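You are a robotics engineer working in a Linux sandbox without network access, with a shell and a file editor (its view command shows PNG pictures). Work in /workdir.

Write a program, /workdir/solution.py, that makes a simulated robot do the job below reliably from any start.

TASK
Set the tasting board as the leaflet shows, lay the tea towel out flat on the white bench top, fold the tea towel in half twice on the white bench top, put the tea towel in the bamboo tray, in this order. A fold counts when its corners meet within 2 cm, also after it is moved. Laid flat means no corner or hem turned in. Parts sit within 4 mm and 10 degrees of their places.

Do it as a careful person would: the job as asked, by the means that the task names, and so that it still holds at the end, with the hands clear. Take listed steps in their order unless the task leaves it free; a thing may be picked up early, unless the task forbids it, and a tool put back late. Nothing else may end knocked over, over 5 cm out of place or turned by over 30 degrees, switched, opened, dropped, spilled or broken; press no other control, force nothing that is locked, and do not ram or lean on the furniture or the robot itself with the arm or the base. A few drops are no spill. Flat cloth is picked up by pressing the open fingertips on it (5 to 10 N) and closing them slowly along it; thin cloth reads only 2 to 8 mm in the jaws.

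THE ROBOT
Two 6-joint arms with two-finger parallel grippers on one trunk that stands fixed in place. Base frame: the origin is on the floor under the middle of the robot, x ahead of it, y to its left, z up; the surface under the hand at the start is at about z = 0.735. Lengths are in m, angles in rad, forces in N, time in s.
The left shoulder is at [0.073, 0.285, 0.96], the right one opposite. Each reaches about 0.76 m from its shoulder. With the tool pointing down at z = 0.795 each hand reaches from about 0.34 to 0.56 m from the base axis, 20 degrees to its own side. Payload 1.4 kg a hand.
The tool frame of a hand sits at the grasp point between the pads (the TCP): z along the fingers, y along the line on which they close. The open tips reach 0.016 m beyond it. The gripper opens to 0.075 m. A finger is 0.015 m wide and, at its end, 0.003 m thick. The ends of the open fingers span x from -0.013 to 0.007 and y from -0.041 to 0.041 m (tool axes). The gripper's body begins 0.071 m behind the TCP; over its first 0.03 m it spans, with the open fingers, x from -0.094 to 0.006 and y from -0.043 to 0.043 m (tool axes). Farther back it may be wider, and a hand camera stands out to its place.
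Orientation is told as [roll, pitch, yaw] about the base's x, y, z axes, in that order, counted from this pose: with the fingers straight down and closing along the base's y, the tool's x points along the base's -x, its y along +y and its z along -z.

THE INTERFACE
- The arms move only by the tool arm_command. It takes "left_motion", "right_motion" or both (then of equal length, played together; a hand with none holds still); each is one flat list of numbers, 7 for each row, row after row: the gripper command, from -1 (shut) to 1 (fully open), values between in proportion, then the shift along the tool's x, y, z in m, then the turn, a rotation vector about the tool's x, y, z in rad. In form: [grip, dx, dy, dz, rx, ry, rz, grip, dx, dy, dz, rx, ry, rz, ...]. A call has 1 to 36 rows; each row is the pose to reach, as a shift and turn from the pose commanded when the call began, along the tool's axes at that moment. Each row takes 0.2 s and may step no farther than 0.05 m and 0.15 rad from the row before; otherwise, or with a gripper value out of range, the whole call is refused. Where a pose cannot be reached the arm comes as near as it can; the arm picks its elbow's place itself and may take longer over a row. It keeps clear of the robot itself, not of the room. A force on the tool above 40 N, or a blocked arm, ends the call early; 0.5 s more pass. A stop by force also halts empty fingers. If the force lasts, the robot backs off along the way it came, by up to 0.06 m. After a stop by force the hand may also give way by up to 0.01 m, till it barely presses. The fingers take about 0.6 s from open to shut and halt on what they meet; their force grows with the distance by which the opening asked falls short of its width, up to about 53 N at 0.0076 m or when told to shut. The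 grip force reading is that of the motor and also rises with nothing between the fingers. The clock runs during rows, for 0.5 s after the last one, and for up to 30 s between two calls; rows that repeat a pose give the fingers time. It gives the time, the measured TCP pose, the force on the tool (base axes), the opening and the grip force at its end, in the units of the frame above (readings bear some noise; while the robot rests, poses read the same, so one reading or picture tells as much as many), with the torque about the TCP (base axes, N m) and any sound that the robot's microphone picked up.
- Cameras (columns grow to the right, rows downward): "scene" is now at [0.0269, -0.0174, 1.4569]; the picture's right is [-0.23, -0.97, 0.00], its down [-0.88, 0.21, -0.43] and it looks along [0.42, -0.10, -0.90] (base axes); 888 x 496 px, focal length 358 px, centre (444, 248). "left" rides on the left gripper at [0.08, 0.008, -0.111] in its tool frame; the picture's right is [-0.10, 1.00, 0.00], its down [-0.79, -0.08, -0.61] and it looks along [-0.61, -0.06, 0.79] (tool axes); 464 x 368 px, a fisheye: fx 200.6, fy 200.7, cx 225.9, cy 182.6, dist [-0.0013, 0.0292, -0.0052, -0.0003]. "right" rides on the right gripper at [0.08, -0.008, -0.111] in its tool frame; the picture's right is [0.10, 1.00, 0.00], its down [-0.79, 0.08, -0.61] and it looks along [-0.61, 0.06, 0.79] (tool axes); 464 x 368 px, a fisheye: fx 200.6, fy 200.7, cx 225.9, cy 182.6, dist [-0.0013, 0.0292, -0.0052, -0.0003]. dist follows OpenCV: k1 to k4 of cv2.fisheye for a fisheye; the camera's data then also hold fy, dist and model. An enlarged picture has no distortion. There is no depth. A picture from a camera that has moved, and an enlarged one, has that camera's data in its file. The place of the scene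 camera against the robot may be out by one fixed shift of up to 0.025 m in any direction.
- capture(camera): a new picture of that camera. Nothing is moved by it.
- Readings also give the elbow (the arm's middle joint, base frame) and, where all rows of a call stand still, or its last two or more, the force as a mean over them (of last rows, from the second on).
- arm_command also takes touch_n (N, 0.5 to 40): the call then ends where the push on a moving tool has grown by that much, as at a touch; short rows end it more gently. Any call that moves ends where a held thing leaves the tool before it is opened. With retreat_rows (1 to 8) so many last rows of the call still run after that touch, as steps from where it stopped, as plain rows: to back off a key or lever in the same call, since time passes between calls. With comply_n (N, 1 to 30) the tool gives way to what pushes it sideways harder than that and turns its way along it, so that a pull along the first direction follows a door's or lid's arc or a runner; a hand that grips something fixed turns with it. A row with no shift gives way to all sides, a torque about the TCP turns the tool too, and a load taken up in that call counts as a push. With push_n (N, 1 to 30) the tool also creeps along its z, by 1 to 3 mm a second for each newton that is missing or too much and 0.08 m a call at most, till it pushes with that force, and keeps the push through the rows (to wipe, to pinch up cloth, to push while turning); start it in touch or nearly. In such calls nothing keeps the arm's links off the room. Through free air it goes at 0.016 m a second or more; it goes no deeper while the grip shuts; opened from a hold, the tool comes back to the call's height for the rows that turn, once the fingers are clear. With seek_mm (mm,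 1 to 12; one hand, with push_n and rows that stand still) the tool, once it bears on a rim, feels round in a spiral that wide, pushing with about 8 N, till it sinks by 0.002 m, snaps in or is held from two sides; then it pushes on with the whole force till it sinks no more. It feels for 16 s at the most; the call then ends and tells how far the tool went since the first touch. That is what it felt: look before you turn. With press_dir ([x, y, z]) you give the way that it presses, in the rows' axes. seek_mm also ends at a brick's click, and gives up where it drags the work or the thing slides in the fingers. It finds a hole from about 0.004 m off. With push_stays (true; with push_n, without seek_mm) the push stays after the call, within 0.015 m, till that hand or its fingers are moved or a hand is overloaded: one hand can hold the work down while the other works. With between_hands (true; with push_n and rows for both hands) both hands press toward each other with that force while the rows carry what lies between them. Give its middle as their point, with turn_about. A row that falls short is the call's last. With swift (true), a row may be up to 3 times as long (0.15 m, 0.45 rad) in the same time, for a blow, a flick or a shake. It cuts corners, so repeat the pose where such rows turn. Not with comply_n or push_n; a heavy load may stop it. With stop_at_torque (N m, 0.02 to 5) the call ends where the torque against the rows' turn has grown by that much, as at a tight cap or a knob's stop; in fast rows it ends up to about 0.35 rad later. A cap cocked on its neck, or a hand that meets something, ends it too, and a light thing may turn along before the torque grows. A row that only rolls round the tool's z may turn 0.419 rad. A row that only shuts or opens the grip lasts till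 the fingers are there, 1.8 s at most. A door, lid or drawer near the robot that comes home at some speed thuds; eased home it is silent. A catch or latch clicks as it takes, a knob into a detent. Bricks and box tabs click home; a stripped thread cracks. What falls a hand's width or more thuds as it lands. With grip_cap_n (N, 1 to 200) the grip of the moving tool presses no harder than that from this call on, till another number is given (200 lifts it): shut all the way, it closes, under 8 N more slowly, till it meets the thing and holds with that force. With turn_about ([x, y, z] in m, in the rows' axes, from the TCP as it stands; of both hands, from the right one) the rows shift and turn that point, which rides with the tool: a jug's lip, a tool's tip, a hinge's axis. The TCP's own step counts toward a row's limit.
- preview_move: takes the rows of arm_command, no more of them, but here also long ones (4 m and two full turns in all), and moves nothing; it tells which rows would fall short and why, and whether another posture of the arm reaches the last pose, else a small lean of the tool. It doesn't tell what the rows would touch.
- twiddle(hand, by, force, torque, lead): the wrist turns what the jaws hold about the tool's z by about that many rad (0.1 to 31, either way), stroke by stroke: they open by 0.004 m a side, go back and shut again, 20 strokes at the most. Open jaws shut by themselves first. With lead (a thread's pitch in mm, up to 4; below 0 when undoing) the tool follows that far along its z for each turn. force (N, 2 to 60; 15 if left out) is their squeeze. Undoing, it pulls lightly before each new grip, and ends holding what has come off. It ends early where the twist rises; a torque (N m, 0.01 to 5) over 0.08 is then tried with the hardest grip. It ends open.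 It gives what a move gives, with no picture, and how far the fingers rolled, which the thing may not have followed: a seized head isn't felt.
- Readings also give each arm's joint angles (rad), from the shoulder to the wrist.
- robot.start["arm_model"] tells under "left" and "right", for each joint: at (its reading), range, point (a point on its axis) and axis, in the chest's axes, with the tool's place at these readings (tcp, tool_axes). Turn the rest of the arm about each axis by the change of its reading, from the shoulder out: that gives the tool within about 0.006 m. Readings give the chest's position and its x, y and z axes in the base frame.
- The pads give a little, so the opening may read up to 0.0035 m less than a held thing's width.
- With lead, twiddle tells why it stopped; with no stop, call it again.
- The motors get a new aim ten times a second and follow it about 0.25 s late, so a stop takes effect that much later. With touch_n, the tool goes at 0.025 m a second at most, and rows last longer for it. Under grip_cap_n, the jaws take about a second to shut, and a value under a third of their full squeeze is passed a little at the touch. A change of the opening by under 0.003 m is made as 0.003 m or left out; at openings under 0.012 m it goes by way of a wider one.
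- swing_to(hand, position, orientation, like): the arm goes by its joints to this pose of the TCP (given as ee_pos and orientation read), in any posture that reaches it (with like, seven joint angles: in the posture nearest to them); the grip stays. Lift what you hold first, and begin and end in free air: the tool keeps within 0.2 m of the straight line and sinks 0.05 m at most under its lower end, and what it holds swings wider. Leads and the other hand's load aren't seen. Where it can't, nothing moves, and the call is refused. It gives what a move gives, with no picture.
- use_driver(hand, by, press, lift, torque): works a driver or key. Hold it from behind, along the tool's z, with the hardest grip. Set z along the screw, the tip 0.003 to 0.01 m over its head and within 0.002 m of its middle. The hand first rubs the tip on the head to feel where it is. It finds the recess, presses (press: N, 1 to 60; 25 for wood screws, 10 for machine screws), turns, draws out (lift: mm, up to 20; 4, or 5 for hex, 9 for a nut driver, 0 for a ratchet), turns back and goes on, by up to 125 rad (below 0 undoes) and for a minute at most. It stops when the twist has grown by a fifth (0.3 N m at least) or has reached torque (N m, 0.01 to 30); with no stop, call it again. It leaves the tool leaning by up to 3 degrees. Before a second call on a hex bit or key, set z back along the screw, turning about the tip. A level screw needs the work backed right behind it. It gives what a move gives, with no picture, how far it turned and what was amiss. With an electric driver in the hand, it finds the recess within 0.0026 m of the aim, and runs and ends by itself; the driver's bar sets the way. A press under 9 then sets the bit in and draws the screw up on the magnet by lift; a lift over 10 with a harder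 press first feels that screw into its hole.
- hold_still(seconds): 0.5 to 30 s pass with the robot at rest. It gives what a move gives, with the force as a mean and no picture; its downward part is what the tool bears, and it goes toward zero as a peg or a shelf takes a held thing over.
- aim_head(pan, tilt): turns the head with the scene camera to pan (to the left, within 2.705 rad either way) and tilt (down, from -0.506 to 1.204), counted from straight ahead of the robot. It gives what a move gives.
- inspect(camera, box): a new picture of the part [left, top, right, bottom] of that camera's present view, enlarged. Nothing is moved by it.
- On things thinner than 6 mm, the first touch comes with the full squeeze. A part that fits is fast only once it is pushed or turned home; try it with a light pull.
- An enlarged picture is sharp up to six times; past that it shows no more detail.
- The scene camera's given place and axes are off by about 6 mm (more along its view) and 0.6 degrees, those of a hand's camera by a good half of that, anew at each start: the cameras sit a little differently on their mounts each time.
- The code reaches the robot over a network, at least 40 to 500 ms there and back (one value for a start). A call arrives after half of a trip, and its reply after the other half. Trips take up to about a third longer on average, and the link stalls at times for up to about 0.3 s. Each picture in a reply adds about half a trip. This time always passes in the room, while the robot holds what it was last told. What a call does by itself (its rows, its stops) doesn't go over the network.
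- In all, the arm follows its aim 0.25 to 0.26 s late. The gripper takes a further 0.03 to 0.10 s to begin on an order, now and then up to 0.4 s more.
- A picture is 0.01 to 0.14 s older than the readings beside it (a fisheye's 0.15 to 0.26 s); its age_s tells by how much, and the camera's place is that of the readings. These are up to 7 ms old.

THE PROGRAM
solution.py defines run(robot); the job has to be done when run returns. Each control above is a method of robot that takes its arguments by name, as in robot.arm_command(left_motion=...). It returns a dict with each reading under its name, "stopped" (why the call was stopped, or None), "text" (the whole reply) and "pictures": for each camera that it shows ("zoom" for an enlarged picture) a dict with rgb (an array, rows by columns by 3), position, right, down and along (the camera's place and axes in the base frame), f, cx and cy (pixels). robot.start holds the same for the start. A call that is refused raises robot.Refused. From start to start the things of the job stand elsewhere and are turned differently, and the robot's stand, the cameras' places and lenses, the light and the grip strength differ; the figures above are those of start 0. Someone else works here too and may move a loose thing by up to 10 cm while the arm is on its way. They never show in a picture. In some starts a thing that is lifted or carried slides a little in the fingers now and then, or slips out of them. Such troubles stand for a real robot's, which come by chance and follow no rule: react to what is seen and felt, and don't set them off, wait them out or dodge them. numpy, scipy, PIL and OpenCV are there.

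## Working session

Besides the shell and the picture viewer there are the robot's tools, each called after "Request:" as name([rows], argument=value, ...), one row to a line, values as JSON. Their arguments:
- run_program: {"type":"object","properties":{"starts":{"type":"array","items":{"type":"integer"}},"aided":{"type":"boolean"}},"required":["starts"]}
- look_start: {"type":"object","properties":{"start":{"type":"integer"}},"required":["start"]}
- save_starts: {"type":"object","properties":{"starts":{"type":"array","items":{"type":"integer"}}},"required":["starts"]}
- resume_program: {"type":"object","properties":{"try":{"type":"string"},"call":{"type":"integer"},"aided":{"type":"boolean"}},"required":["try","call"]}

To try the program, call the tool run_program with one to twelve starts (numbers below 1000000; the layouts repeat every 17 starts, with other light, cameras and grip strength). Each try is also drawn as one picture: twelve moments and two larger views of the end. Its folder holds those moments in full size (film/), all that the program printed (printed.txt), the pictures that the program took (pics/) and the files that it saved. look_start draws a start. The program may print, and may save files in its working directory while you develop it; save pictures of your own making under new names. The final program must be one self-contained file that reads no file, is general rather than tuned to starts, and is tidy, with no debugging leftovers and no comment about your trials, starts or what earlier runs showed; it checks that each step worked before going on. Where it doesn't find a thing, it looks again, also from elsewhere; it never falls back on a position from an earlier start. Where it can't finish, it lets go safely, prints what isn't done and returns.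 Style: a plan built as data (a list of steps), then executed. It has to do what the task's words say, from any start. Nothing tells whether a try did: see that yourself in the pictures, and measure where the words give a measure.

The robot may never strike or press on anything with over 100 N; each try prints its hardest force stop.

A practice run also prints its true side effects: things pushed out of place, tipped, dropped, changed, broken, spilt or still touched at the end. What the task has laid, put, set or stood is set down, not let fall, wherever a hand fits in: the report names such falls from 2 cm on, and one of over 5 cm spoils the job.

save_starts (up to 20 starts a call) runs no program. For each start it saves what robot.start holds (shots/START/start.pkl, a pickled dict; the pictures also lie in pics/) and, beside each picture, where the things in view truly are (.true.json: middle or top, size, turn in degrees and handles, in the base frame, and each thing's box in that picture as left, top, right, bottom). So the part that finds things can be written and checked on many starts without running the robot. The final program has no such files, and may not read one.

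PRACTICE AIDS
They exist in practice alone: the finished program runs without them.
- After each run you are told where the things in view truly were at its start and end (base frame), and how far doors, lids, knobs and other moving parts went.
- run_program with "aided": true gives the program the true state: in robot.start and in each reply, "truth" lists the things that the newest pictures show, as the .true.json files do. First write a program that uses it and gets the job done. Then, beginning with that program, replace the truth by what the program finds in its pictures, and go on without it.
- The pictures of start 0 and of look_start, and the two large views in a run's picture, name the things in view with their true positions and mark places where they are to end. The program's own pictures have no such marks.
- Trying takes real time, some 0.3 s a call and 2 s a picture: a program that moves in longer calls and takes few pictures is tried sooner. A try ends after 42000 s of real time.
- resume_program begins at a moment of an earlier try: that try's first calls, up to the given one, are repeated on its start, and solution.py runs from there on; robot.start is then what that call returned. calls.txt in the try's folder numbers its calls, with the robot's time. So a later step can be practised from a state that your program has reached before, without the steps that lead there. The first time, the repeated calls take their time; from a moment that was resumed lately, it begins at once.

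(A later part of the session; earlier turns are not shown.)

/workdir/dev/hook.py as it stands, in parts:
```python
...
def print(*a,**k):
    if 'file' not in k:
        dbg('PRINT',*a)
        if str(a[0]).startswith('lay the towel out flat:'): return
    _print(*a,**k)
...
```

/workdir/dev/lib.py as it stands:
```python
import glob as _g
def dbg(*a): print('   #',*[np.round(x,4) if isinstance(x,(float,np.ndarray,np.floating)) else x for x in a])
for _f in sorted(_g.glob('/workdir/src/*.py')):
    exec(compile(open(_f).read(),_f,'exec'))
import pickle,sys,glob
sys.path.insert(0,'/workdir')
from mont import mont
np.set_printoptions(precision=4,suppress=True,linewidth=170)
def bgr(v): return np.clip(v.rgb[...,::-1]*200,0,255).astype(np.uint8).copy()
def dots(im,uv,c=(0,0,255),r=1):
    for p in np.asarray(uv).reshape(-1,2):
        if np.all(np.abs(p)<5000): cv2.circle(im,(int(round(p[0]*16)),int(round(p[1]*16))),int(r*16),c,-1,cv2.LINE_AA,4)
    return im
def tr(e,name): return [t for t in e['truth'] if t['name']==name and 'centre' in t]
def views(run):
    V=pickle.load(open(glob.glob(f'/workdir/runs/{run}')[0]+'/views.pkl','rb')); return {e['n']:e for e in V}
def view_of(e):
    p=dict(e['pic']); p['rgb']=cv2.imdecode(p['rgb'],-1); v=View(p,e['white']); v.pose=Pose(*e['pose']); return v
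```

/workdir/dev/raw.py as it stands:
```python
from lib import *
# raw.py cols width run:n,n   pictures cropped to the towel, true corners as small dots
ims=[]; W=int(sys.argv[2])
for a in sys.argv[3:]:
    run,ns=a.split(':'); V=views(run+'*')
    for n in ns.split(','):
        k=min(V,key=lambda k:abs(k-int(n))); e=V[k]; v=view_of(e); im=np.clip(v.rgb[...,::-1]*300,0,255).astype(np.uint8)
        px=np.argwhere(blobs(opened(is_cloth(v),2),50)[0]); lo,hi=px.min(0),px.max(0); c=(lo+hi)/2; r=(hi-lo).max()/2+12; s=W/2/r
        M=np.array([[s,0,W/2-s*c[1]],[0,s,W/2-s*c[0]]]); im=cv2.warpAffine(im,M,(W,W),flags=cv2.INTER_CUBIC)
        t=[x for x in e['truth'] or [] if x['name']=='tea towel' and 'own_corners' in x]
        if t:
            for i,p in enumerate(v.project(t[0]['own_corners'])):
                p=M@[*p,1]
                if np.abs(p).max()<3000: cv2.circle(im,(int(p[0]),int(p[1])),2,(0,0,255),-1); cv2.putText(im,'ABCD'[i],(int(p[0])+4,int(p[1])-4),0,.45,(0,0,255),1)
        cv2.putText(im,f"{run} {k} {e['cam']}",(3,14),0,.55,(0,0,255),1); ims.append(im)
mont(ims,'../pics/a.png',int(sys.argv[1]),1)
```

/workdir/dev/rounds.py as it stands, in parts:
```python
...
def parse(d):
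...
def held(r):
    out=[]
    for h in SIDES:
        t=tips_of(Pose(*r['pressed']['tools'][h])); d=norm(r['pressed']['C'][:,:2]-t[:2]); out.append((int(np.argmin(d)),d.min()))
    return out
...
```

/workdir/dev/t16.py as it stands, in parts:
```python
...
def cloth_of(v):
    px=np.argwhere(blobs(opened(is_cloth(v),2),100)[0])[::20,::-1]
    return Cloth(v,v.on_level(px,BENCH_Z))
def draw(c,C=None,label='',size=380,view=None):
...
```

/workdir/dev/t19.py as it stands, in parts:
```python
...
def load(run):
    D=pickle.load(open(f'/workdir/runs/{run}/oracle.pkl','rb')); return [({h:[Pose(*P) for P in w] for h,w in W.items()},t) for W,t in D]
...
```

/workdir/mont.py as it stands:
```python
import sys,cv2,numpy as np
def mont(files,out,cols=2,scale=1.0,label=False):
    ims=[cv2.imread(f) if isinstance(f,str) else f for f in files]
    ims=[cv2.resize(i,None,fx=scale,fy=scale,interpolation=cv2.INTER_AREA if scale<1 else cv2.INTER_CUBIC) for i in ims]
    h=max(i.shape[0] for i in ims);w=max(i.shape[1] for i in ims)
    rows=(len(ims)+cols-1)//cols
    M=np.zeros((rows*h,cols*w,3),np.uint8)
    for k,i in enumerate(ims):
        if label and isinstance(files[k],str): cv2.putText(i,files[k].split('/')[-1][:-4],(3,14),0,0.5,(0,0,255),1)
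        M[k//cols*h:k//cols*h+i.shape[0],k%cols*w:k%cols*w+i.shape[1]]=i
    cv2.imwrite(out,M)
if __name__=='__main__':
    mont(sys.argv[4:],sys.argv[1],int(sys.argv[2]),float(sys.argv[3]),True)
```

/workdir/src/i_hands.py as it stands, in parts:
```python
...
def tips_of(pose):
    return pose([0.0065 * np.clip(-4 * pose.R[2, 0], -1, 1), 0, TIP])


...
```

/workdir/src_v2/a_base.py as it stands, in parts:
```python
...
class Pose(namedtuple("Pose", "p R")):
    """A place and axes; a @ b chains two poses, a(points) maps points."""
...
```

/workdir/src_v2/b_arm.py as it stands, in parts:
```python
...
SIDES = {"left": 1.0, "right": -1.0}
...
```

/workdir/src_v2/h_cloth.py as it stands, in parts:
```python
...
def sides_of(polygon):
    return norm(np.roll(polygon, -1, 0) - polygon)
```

```bash
cd /workdir/dev; for r in 025 026 027 028; do echo == $r; grep -E "TRUE (look|shut|hung|laid|out|rim)|FOLD1" ../runs/$r*/dbg.txt | sed -e 's/TRUE //' -e 's/, / /g' | awk '{$2="";print}' | cut -c1-170; grep " pic " ../runs/$r*/dbg.txt | awk '{printf "%s%s ",$1,substr($4,1,1)}'; echo; done
```

```text
== 025
20  look 0.98 0.748 [[597 -120 736] [311 -110 736] [315 183 737] [599 165 736]]
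40  shut 0.88 0.753 [[582 -121 736] [322 -110 736] [326 185 736] [581 171 736]] ('l' [464 163 738] 2.1) ('r' [457 -113 737] 1.8)
42  hung 0.15 0.892 [[463 -109 745] [442 -111 747] [434 179 736] [469 177 764]] ('l' [456 165 881] 2.1) ('r' [458 -112 881] 1.8)
49  laid 0.51 0.751 [[514 -112 737] [512 -118 736] [531 174 744] [501 180 736]] ('l' [387 164 739] 2.1) ('r' [389 -110 738] 1.8)
56  out 0.51 0.751 [[514 -112 737] [512 -117 736] [531 174 744] [502 180 736]] ('l' [363 156 748] 11.7) ('r' [382 -82 746] 12.0)
68  look 0.52 0.751 [[514 -112 737] [512 -117 736] [531 174 744] [502 180 736]]
68  FOLD1 [0.146 0.298 0.148 0.292]
74  look 0.52 0.751 [[514 -112 737] [512 -117 736] [531 174 744] [502 180 736]]
83  shut 0.43 0.771 [[517 -92 738] [514 -105 736] [533 147 743] [504 150 737]] ('l' [461 21 738] 2.9)
85  hung 0.08 0.909 [[530 14 772] [514 17 741] [522 31 741] [512 29 764]] ('l' [458 29 881] 2.9)
90  laid 0.26 0.769 [[541 -16 742] [526 -43 738] [539 -34 736] [529 -10 736]] ('l' [475 93 742] 2.6)
95  out 0.27 0.765 [[539 21 742] [524 -7 737] [537 2 736] [526 25 736]] ('l' [472 134 745] 13.5)
99  look2 0.27 0.765 [[539 21 742] [524 -7 737] [537 2 736] [526 25 736]] ('l' [472 134 745] 13.5)
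105  shut 0.25 0.772 [[532 -12 741] [515 -40 737] [528 -33 736] [519 -9 736]] ('l' [473 88 744] 3.4)
108  rim 0.23 0.81 [[549 201 758] [534 179 739] [546 185 737] [533 201 748]] ('l' [478 289 783] 3.4)
111  laid 0.24 0.785 [[547 269 746] [531 240 742] [543 243 740] [533 266 740]] ('l' [474 361 748] 3.4)
116  out 0.26 0.773 [[547 269 746] [531 240 742] [544 244 740] [533 266 740]] ('l' [468 355 749] 13.8)
127  look 0.27 0.766 [[547 269 746] [531 240 742] [544 244 740] [533 266 740]]
44r 46l 51r 53l 58r 60l 87l 92l 97l 99s 103l 107l 110l 113l 118l 
== 026
20  look 0.98 0.748 [[597 -120 736] [311 -110 736] [315 183 737] [599 165 736]]
36  shut 0.79 0.765 [[563 -125 736] [336 -107 736] [345 187 736] [576 169 736]] ('l' [461 166 738] 7.5) ('r' [455 -113 737] 2.3)
38  hung 0.11 0.885 [[442 -110 739] [441 -111 740] [452 180 736] [480 161 750]] ('l' [460 168 869] 7.3) ('r' [451 -115 861] 2.3)
45  laid 0.5 0.757 [[497 -127 737] [496 -127 736] [528 161 738] [510 165 740]] ('l' [393 170 742] 2.1) ('r' [387 -115 738] 2.3)
52  out 0.5 0.752 [[497 -127 737] [496 -127 736] [528 161 738] [510 165 740]] ('l' [377 172 756] 12.5) ('r' [373 -96 743] 12.5)
64  look 0.51 0.752 [[497 -127 737] [496 -127 736] [528 161 738] [510 165 740]]
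64  FOLD1 [0.148 0.293 0.146 0.298]
70  look 0.51 0.752 [[497 -127 737] [496 -127 736] [528 161 738] [510 165 740]]
85  shut 0.4 0.771 [[501 -97 739] [501 -104 736] [532 126 738] [513 129 739]] ('l' [453 20 739] 3.9)
87  hung 0.08 0.913 [[521 3 769] [506 10 749] [536 39 780] [515 30 771]] ('l' [454 25 882] 3.6)
92  laid 0.26 0.782 [[530 -16 739] [516 -33 736] [556 8 741] [516 75 736]] ('l' [482 100 744] 3.6)
97  out 0.28 0.76 [[530 -18 739] [516 -35 736] [556 6 741] [516 75 736]] ('l' [492 151 756] 13.5)
101  look2 0.28 0.76 [[530 -18 739] [516 -35 736] [556 6 741] [516 75 736]] ('l' [492 151 756] 13.5)
107  shut 0.28 0.764 [[528 -32 740] [512 -51 736] [553 -11 742] [513 58 736]] ('l' [486 100 745] 1.8)
110  rim 0.27 0.793 [[537 172 744] [523 149 736] [555 191 737] [530 187 745]] ('l' [480 294 788] 1.8)
113  laid 0.28 0.764 [[545 244 747] [532 222 757] [563 260 750] [539 247 740]] ('l' [478 369 753] 1.8)
118  out 0.29 0.762 [[545 244 747] [532 222 757] [563 260 750] [539 246 740]] ('l' [477 365 763] 14.3)
129  look 0.29 0.762 [[545 244 747] [532 222 757] [563 260 750] [539 246 740]]
40r 42l 47r 49l 54r 56l 89l 94l 99l 101s 105l 109l 112l 115l 120l 
== 027
20  look 0.98 0.745 [[275 143 736] [559 142 736] [572 -138 736] [285 -143 736]]
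36  shut 0.89 0.751 [[294 146 736] [548 147 736] [556 -143 736] [301 -142 736]] ('l' [415 118 737] 2.3) ('r' [416 -159 736] 1.9)
38  hung 0.1 0.902 [[408 141 748] [428 142 751] [419 -146 754] [417 -140 765]] ('l' [414 120 881] 1.9) ('r' [412 -157 889] 1.9)
45  laid 0.49 0.753 [[519 149 737] [519 148 740] [528 -138 748] [519 -138 745]] ('l' [385 121 737] 2.3) ('r' [386 -159 742] 1.9)
52  out 0.5 0.748 [[519 149 737] [519 148 740] [528 -138 748] [519 -138 745]] ('l' [357 114 743] 11.8) ('r' [360 -151 764] 11.8)
64  look 0.5 0.748 [[519 149 737] [519 148 740] [528 -138 748] [519 -138 745]]
64  FOLD1 [0.297 0.137 0.291 0.148]
70  look 0.5 0.748 [[519 149 737] [519 148 740] [528 -138 748] [519 -138 745]]
79  shut 0.45 0.765 [[513 130 737] [511 127 738] [526 -129 748] [517 -129 744]] ('l' [454 -19 737] 3.8)
81  hung 0.11 0.911 [[532 27 776] [521 33 772] [533 -27 777] [508 -12 760]] ('l' [451 -14 891] 3.4)
86  laid 0.25 0.758 [[486 -23 736] [467 -13 736] [486 -24 745] [461 -2 754]] ('l' [421 82 738] 3.4)
91  out 0.26 0.758 [[486 -22 736] [467 -12 736] [486 -25 746] [460 -2 754]] ('l' [415 128 742] 14.4)
95  look2 0.26 0.758 [[486 -22 736] [467 -12 736] [486 -25 746] [460 -2 754]] ('l' [415 128 743] 14.4)
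101  shut 0.26 0.756 [[486 -30 736] [466 -20 736] [486 -28 745] [456 -8 752]] ('l' [419 81 740] 2.3)
104  rim 0.24 0.792 [[493 188 738] [487 194 740] [491 188 754] [458 204 761]] ('l' [423 291 783] 1.9)
107  laid 0.26 0.762 [[497 254 742] [498 260 740] [495 263 752] [464 280 752]] ('l' [422 365 750] 2.3)
112  out 0.26 0.764 [[497 254 742] [498 260 740] [495 263 753] [464 280 752]] ('l' [418 358 761] 14.1)
123  look 0.26 0.76 [[497 254 742] [498 260 740] [495 263 752] [464 280 752]]
40r 42l 47r 49l 54r 56l 83l 88l 93l 95s 99l 103l 106l 109l 114l 
== 028
20  look 0.98 0.745 [[275 143 736] [559 142 736] [572 -138 736] [285 -143 736]]
36  shut 0.79 0.765 [[312 145 736] [535 143 736] [541 -147 736] [313 -143 736]] ('l' [417 117 738] 2.3) ('r' [414 -158 736] 2.7)
38  hung 0.08 0.895 [[410 135 748] [413 138 750] [408 -149 756] [399 -144 779]] ('l' [413 119 866] 2.3) ('r' [416 -157 875] 2.7)
45  laid 0.47 0.761 [[507 139 737] [509 142 738] [508 -148 742] [469 -137 747]] ('l' [388 117 737] 2.3) ('r' [388 -156 745] 3.0)
52  out 0.5 0.75 [[508 139 736] [510 142 738] [509 -145 736] [470 -136 747]] ('l' [360 108 743] 11.8) ('r' [363 -149 770] 11.8)
64  look 0.5 0.75 [[508 139 736] [510 142 738] [509 -145 736] [470 -136 747]]
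64  FOLD1 [0.143 0.29 0.139 0.297]
70  look 0.5 0.75 [[508 139 736] [510 142 738] [509 -145 736] [470 -136 747]]
79  shut 0.39 0.781 [[514 104 736] [514 106 738] [500 -126 736] [463 -112 747]] ('l' [443 -24 738] 3.0)
81  hung 0.08 0.905 [[509 -6 766] [503 -1 764] [509 -9 762] [468 -12 754]] ('l' [438 -20 878] 3.0)
86  laid 0.26 0.766 [[481 -11 737] [487 -4 736] [479 -17 737] [440 -15 747]] ('l' [420 82 738] 3.0)
91  out 0.26 0.76 [[488 31 737] [493 38 736] [486 25 738] [447 23 748]] ('l' [416 125 740] 14.4)
95  look2 0.26 0.76 [[488 31 737] [493 38 736] [486 25 738] [447 23 748]] ('l' [416 125 740] 14.4)
101  shut 0.26 0.764 [[479 -17 737] [485 -12 736] [479 -14 739] [440 -21 750]] ('l' [416 80 741] 3.4)
104  rim 0.25 0.803 [[495 194 742] [499 199 739] [497 196 751] [459 182 754]] ('l' [422 275 783] 3.0)
107  laid 0.26 0.778 [[501 264 742] [506 267 740] [501 269 745] [464 259 756]] ('l' [421 350 750] 3.4)
112  out 0.25 0.782 [[502 265 742] [506 268 740] [502 269 746] [464 259 757]] ('l' [415 341 762] 13.7)
123  look 0.27 0.757 [[502 264 742] [506 268 740] [501 269 746] [464 259 757]]
40r 42l 47r 49l 54r 56l 83l 88l 93l 95s 99l 103l 106l 109l 114l 
```

```bash
cd /workdir/dev; python3 raw.py 4 400 025:20,68,99,127 026:20,64,101,129 027:20,64,95,123 028:20,64,95,123
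```

```text
(no output)
```

View /workdir/pics/a.png

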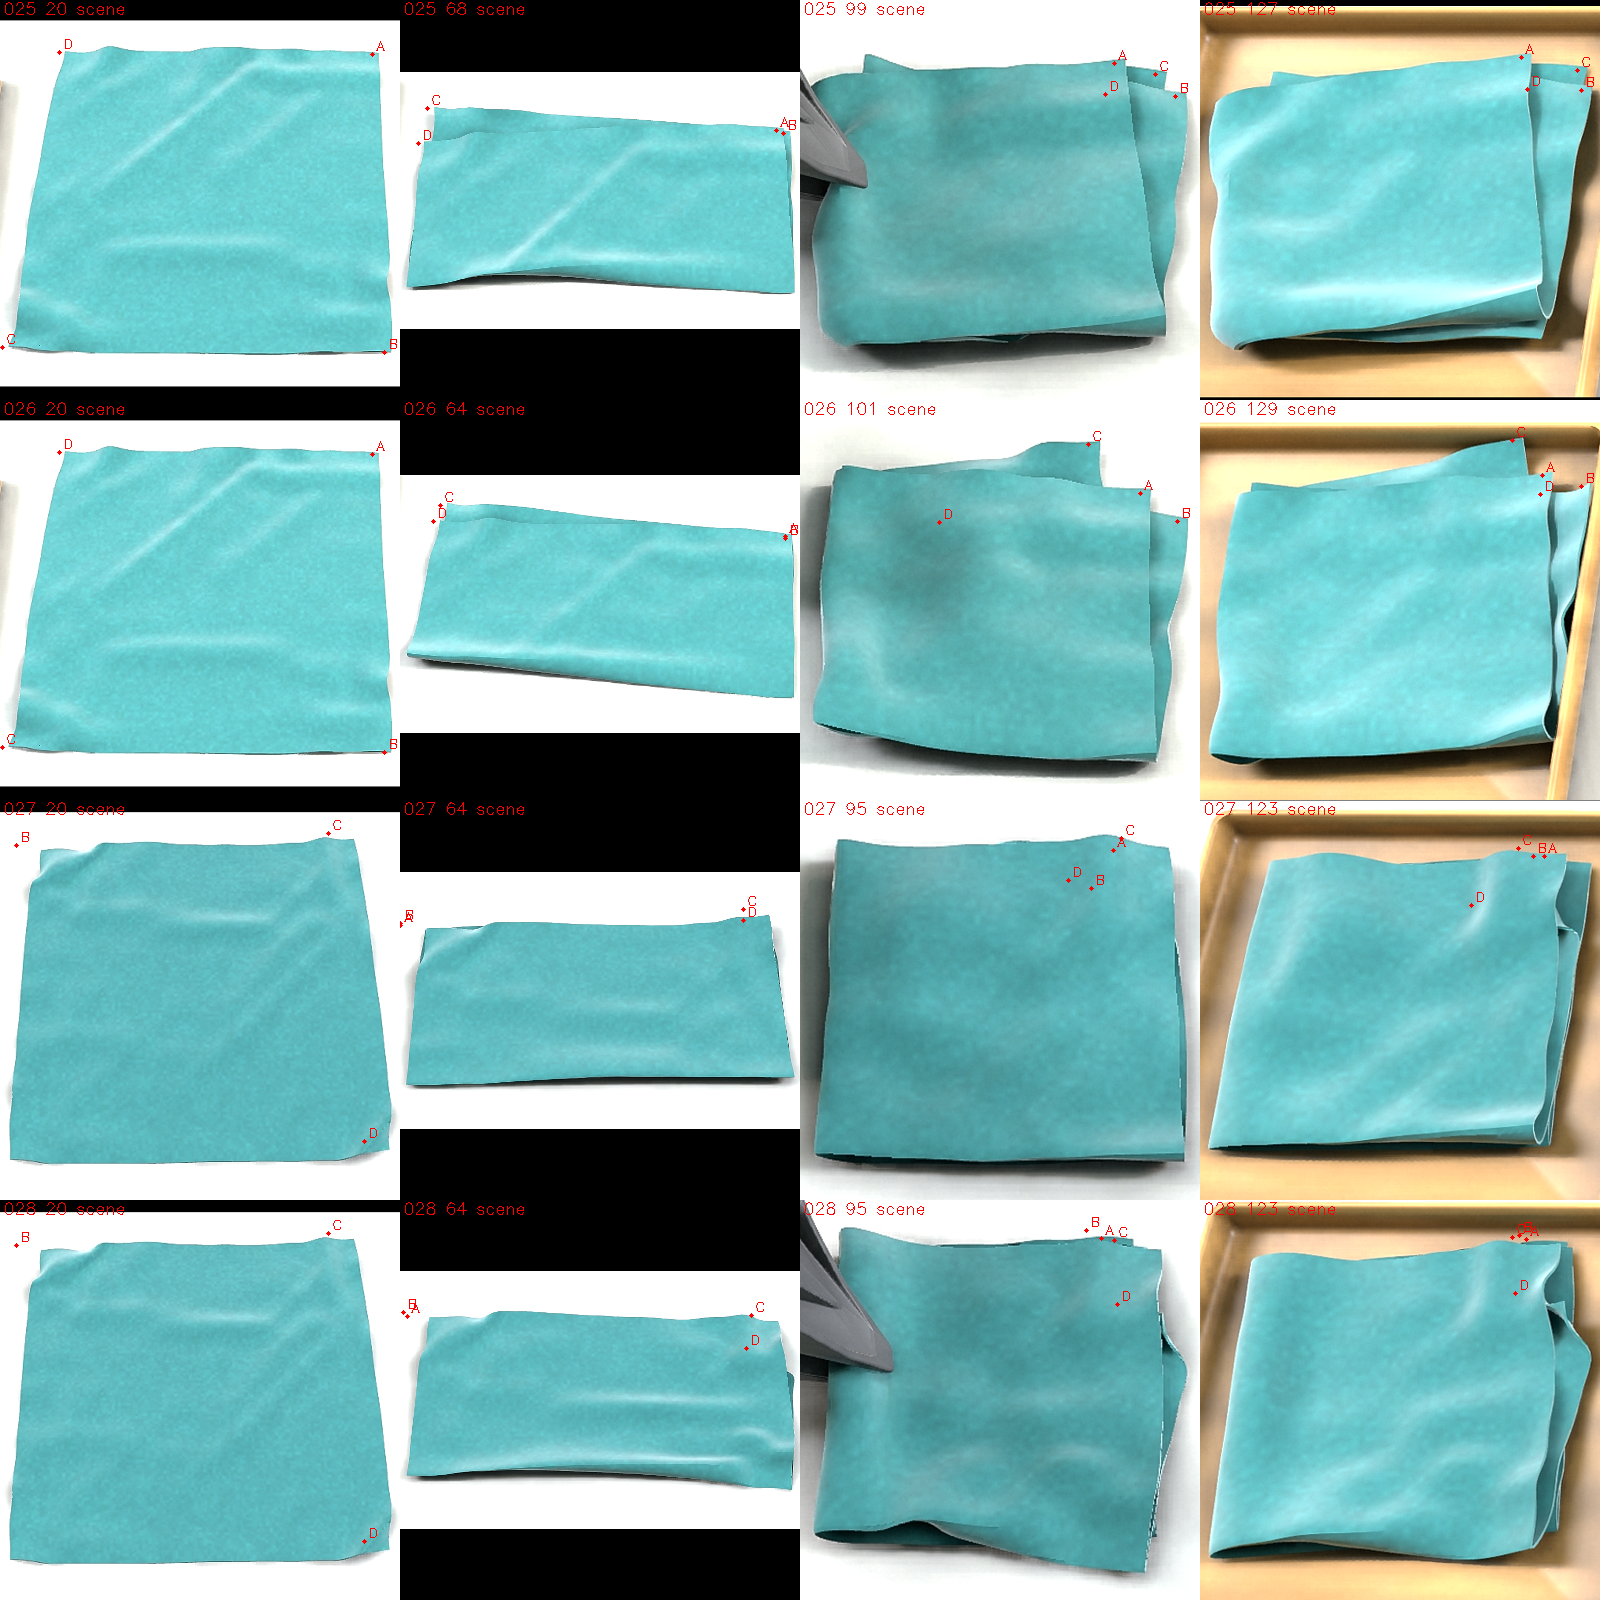

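```bash
cd /workdir/dev; python3 raw.py 4 380 028:40,42,47,54,83,88,93,109 025:44,46,87,92
```

```text
(no output)
```

View /workdir/pics/a.png

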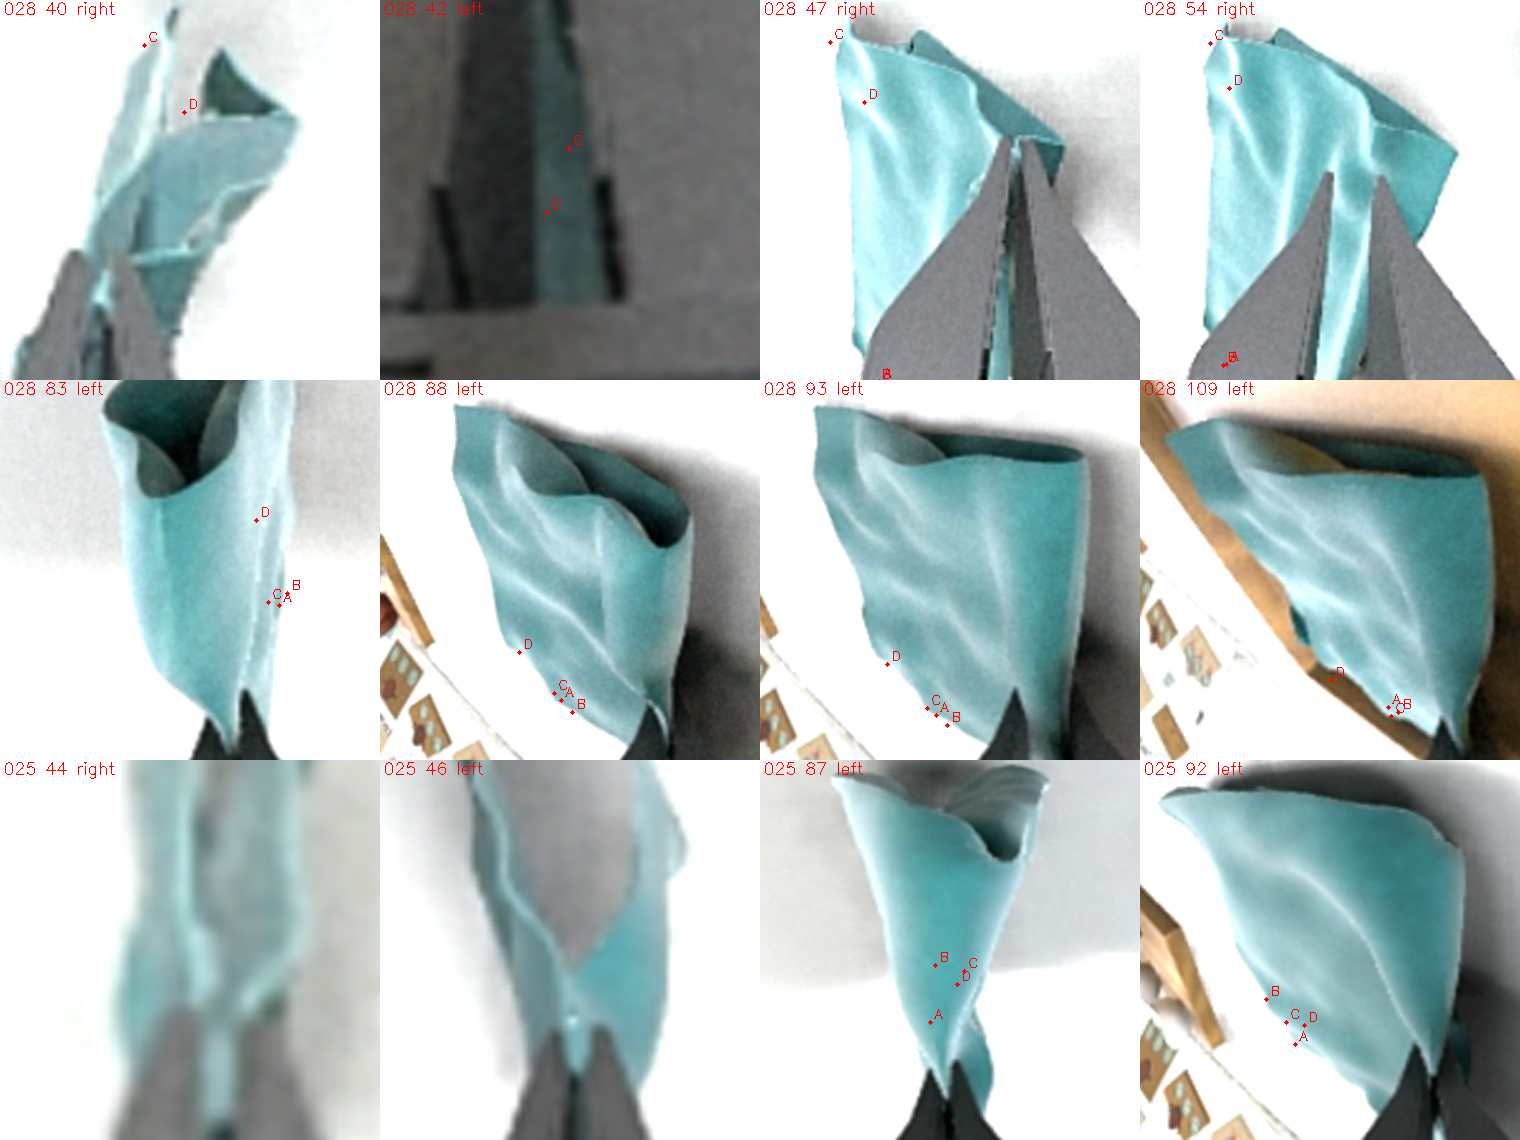

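```bash
cd /workdir/dev; cat > t23.py <<'E'
from lib import *
for d in sorted(glob.glob('../runs/01[68]_*')):
    try: M=pickle.load(open(d+'/marks.pkl','rb'))
    except: continue
    out=[]; before=None
    for i,m in enumerate(M):
        if m['tag']=='look': before=m
        if m['tag']=='hung' and before and (before['open'] or 0)>=0.93:
            tips=np.array([tips_of(Pose(*m['tools'][h])) for h in SIDES]); drop=((tips[:,2].mean()-m['C'][:,2])*1000).round().astype(int)
            if min(m['w'].values())<0.0006: continue
            after=next((x for x in M[i:] if x['tag']=='look'),None)
            s=''
            if tips[:,2].mean()>0.95: s=' '.join('ABCD'[k]+str(drop[k]) for k in range(4) if drop[k]>100)+f" >{after['open'] if after else ''}"
            else: s='FOLD '+' '.join('ABCD'[k]+str(drop[k]) for k in range(4))
            out.append(s)
    print(d[8:],' | '.join(out))
E
python3 t23.py
```

```text
016_start171 FOLD A133 B135 C138 D97
016_start172 
016_start173 
016_start174 
016_start175 A229 D202 >0.87
016_start176 
016_start177 
016_start180 
016_start181 C248 D247 >0.93 | A233 B259 >0.89
016_start183 
016_start184 
016_start185 A233 B314 C253 >0.59
018_start188 
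018_start189 
018_start190 A224 B200 >0.96 | B260 C239 >0.96 | B223 C238 >0.98 | A225 D253 >0.93 | A200 D250 >0.92 | B226 C223 >0.98 | FOLD A120 B112 C134 D124
018_start191 C215 D231 >0.93 | FOLD A120 B134 C100 D114
018_start192 B256 C251 >0.95 | C224 D228 >0.95 | A230 B220 >0.9
018_start193 A235 D243 >0.98 | A229 D233 >0.95 | A240 D237 >0.93 | B246 C208 >0.59
018_start194 B218 C220 >0.81
018_start197 
018_start198 A218 B240 >0.65 | FOLD A122 B133 C134 D119
018_start200 C243 D212 >
018_start201 A234 D230 >0.94 | A213 D230 >0.86
018_start202 B225 C249 >0.96 | A252 D234 >0.8
```

```bash
cd /workdir/dev; cat tops.py rounds.py; python3 rounds.py 018 2>&1 | cut -c1-200 | head -60
```

```text
from t16 import *
# tops.py cols size run[:n,n] ...   top-down pictures of all looks
ims=[]
for a in sys.argv[3:]:
    run,*ns=a.split(':'); V=views(run); last=None
    L=[int(n) for n in ns[0].split(',')] if ns else [int(l.split()[0]) for l in open(glob.glob(f'/workdir/runs/{run}')[0]+'/dbg.txt') if 'TRUE look' in l][1:]
    for k in L:
        t=towel_truth(V[k]); C=np.array(t['own_corners']) if t else None
        if t and last is not None and np.abs(C-last).max()<0.002: continue
        last=C; v=view_of(V[k]); ims.append(draw(cloth_of(v),C,f'{run[-7:]} {k} {t and t.get("lies_open")}',int(sys.argv[2]),v)[0])
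mont(ims,'../pics/a.png',int(sys.argv[1]),1)
from lib import *
import re,os
def parse(d):
    M={(m['n'],m['tag']):m for m in pickle.load(open(d+'/marks.pkl','rb'))}; R=[]; cur=None; on=False
    for l in open(d+'/dbg.txt'):
        w=l.split()
        if 'STEP lay' in l: on=True
        if 'STEP fold' in l: break
        if not on or len(w)<3 or not w[0].isdigit(): continue
        n=int(w[0]); k=w[2]
        if k=='TRUE':
            m=M[n,w[3]]
            if w[3]=='look':
                if cur: cur['after']=m
                cur=dict(run=d[-3:],look=m,msg=''); R.append(cur)
            elif cur: cur.setdefault(w[3],m)
        elif k=='ROUND': cur['k']=int(w[3])
        elif k=='PRINT' and cur: cur['msg']+=l.split('flat:')[-1].strip()[:70] if 'flat:' in l else ''
        elif k=='lay' : cur['dir']='+' if float(re.findall(r'-?[\d.]+',l.split('lay')[1])[0])>0 else '-'
    return [r for r in R if 'k' in r]
def held(r):
    out=[]
    for h in SIDES:
        t=tips_of(Pose(*r['pressed']['tools'][h])); d=norm(r['pressed']['C'][:,:2]-t[:2]); out.append((int(np.argmin(d)),d.min()))
    return out
if __name__=='__main__':
  R=[r for a in sys.argv[1:] for d in sorted(glob.glob(f'/workdir/runs/{a}')) for r in parse(d)]
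  for r in R:
    s=f"{r['run']} {r['look']['n']} k{r['k']} {r['look']['open']}"
    if 'shut' in r: s+=' '+' '.join('abcd'[i]+'%d'%(d*1e3) for i,d in held(r))+' w'+'/'.join('%.0f'%(r['shut']['w'][h]*1e3) for h in SIDES)
    if 'laid' in r: s+=f" {r['dir']} {r['laid']['open']}"
    if 'after' in r: s+=f">{r['after']['open']}"
    print(s,re.sub(r"the fingers don't hold the towel",'MISS',r['msg']).replace('hand out of reach, approached as far as the arm can','OOR').replace('stopped in row','st')[:48])
```

```bash
cd /workdir/dev; cat > t24.py <<'E'
from rounds import *
R=[r for d in sorted(glob.glob('/workdir/runs/018*')) for r in parse(d)]
sel=[r for r in R if 'after' in r and 'laid' in r and (r['after']['open'] or 0)>=0.86]
from t16 import *
ims=[]
for r in sel[:42]:
    V=views('018_start'+r['run']); k=r['after']['n']; v=view_of(V[k]); C=r['after']['C']
    ims.append(draw(cloth_of(v),C,f"{r['run']} k{r['k']}{r['dir']} {r['look']['open']}>{r['after']['open']} {''.join('ABCD'[i] for i,_ in held(r))}",260,v)[0])
print(len(sel),len(R))
mont(ims,'../pics/a.png',7,1)
E
python3 t24.py
```

```text
35 128
```

View /workdir/pics/a.png

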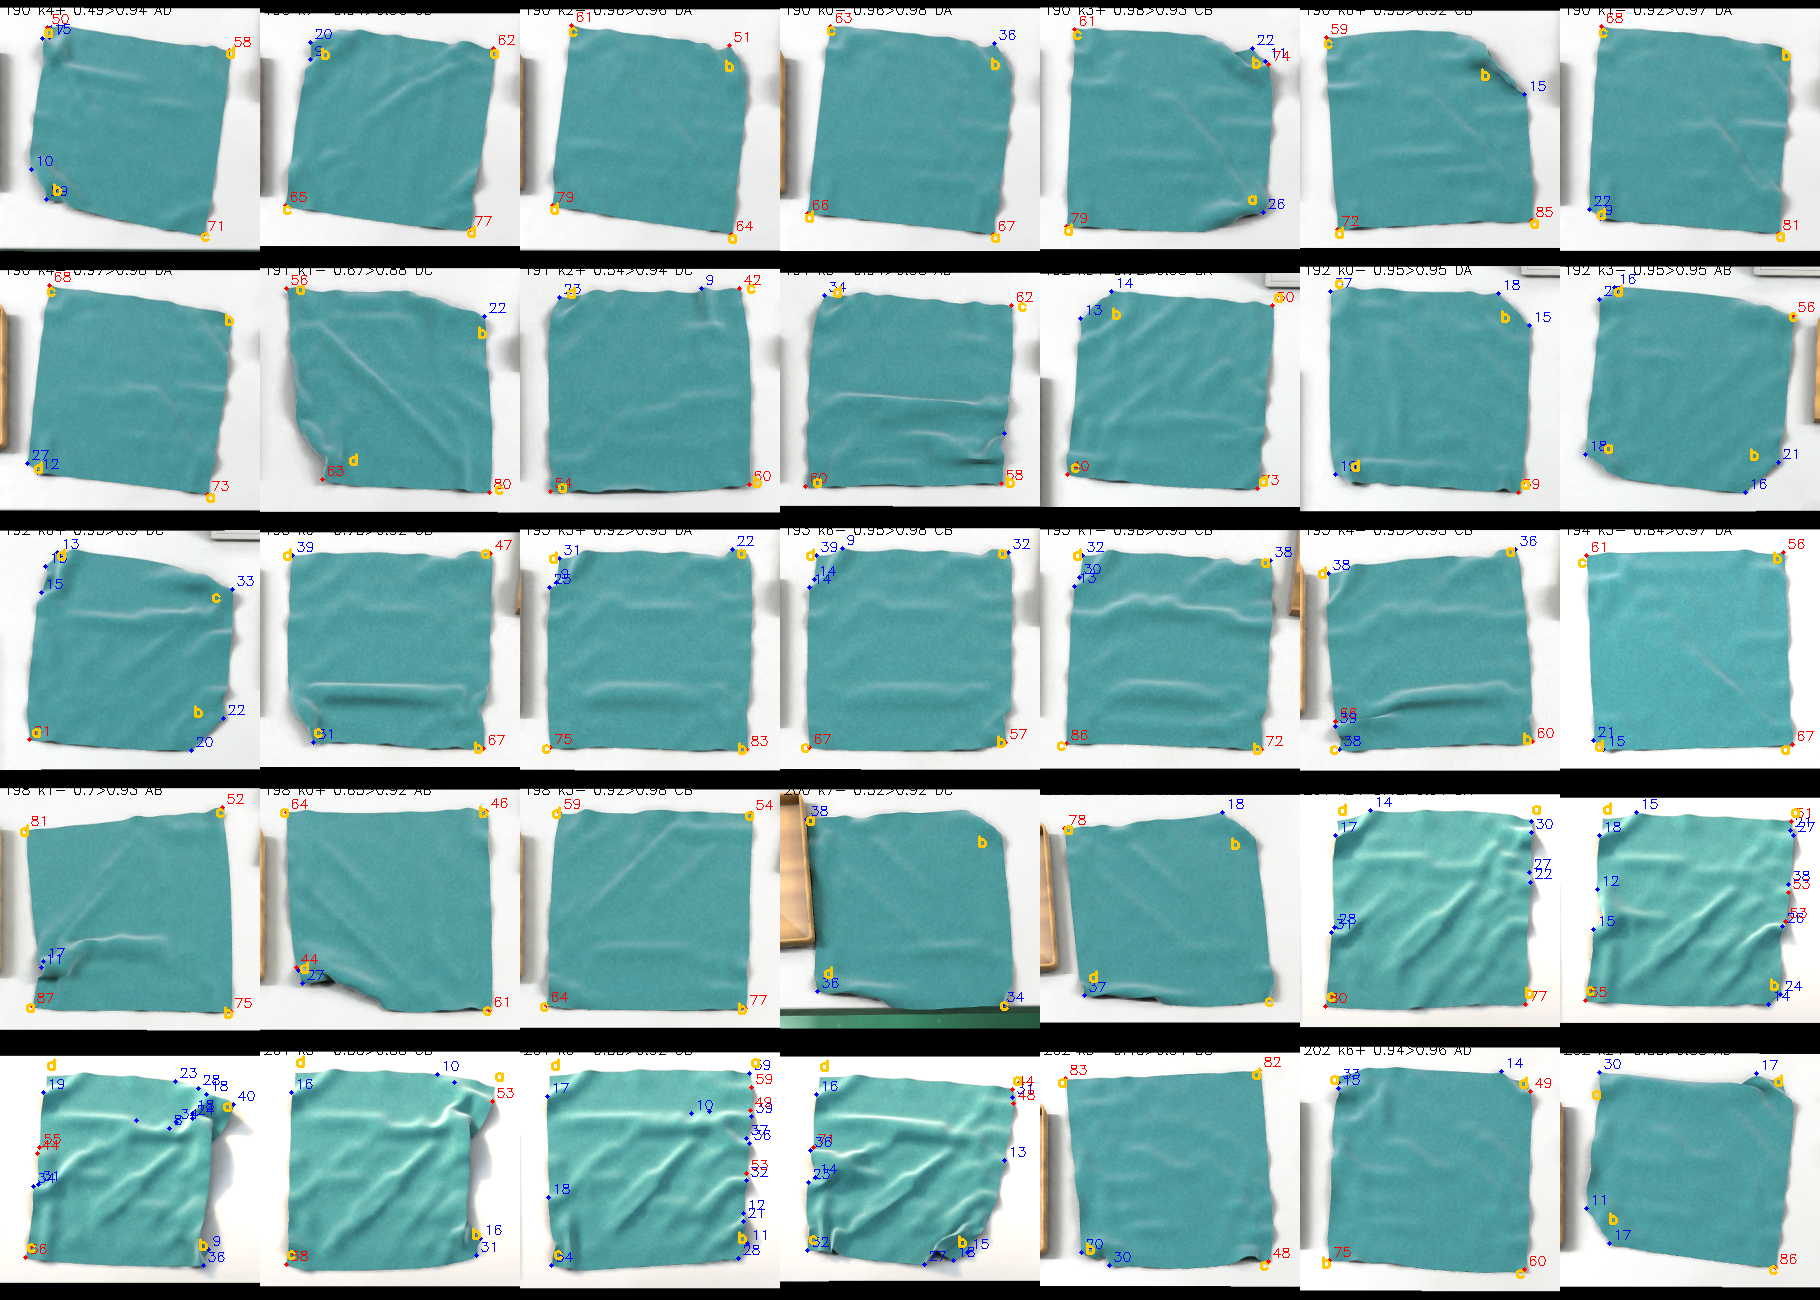

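```bash
cd /workdir/dev; cat > t25.py <<'E'
from rounds import *
from t16 import *
R=[r for d in sorted(glob.glob('/workdir/runs/018*')) for r in parse(d)]
sel=[r for r in R if 'after' in r and 'laid' in r and (r['after']['open'] or 0)>=0.86]
for r in sel:
    m=r['after']; print(r['run'],m['n'],m['open'],r['dir'],''.join('ABCD'[i] for i,_ in held(r)),(m['C'][:,2]*1000-735).round().astype(int),(sides_of(m['C'][:,:2])*1000).round().astype(int),round(m['top']*1000-735))
E
python3 t25.py; python3 raw.py 4 380 018_start192:$(python3 t25.py | awk '$1==192{printf "%s,",$2}' | sed 's/,$//') 018_start200:$(python3 t25.py | awk '$1==200{printf "%s,",$2}' | sed 's/,$//') 018_start202:$(python3 t25.py | awk '$1==202{printf "%s,",$2}' | sed 's/,$//') 018_start193:$(python3 t25.py | awk '$1==193{printf "%s,",$2}' | cut -d, -f2-4)
```

```text
190 394 0.94 + AD [2 1 4 1] [249 243 291 288] 20
190 425 0.96 - CD [4 1 2 2] [266 252 293 284] 15
190 456 0.96 - DA [1 1 5 2] [275 256 287 290] 14
190 511 0.98 - DA [2 1 1 2] [270 260 293 293] 12
190 541 0.93 + CB [1 1 3 1] [200 268 289 274] 21
190 568 0.92 + CB [4 1 4 1] [234 240 285 291] 24
190 595 0.97 - DA [2 1 3 1] [277 283 279 277] 13
190 622 0.98 - DA [2 1 4 1] [281 284 281 275] 11
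191 510 0.88 - DC [9 1 1 1] [277 230 219 263] 23
191 614 0.94 + DC [ 7 13  3  1] [284 284 263 284] 14
191 641 0.93 - AB [3 5 3 3] [288 263 277 284] 18
192 539 0.95 + BA [1 1 1 1] [251 243 290 284] 11
192 589 0.95 - DA [1 1 1 1] [251 252 273 254] 16
192 630 0.95 - AB [1 1 1 1] [222 218 269 239] 16
192 666 0.9 + DC [1 1 1 1] [246 174 241 269] 19
193 776 0.92 - CB [2 2 1 1] [284 236 262 289] 19
193 803 0.95 + DA [1 3 1 1] [286 286 278 274] 15
193 833 0.98 - CB [1 1 1 1] [276 286 280 280] 13
193 863 0.95 - CB [1 3 1 1] [278 291 283 279] 13
193 893 0.93 - CB [1 3 1 1] [282 287 263 282] 16
194 461 0.97 - DA [3 6 4 1] [283 290 275 276] 10
198 481 0.93 - AB [2 4 7 1] [291 295 289 259] 25
198 643 0.92 + AB [1 1 1 1] [291 289 274 230] 20
198 670 0.98 - CB [1 1 2 1] [286 293 285 285] 13
200 615 0.92 - DC [ 5  1 14  1] [258 245 265 230] 17
200 652 0.93 - DC [ 3  1 13  1] [259 249 276 231] 14
201 666 0.94 + DA [3 1 1 1] [271 292 273 286] 17
201 696 0.94 - CB [8 1 1 1] [264 280 277 286] 15
201 726 0.86 - CB [1 1 1 1] [215 261 277 273] 27
201 756 0.88 - CB [1 1 1 1] [233 272 280 291] 24
201 786 0.92 - CB [1 1 1 1] [257 268 274 291] 16
201 854 0.86 - CB [4 1 1 1] [260 226 262 293] 25
202 399 0.94 - BC [1 1 5 2] [255 262 287 291] 15
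202 426 0.96 + AD [1 1 8 1] [271 286 279 279] 19
202 544 0.88 + AD [2 1 1 1] [190 252 283 274] 15
```

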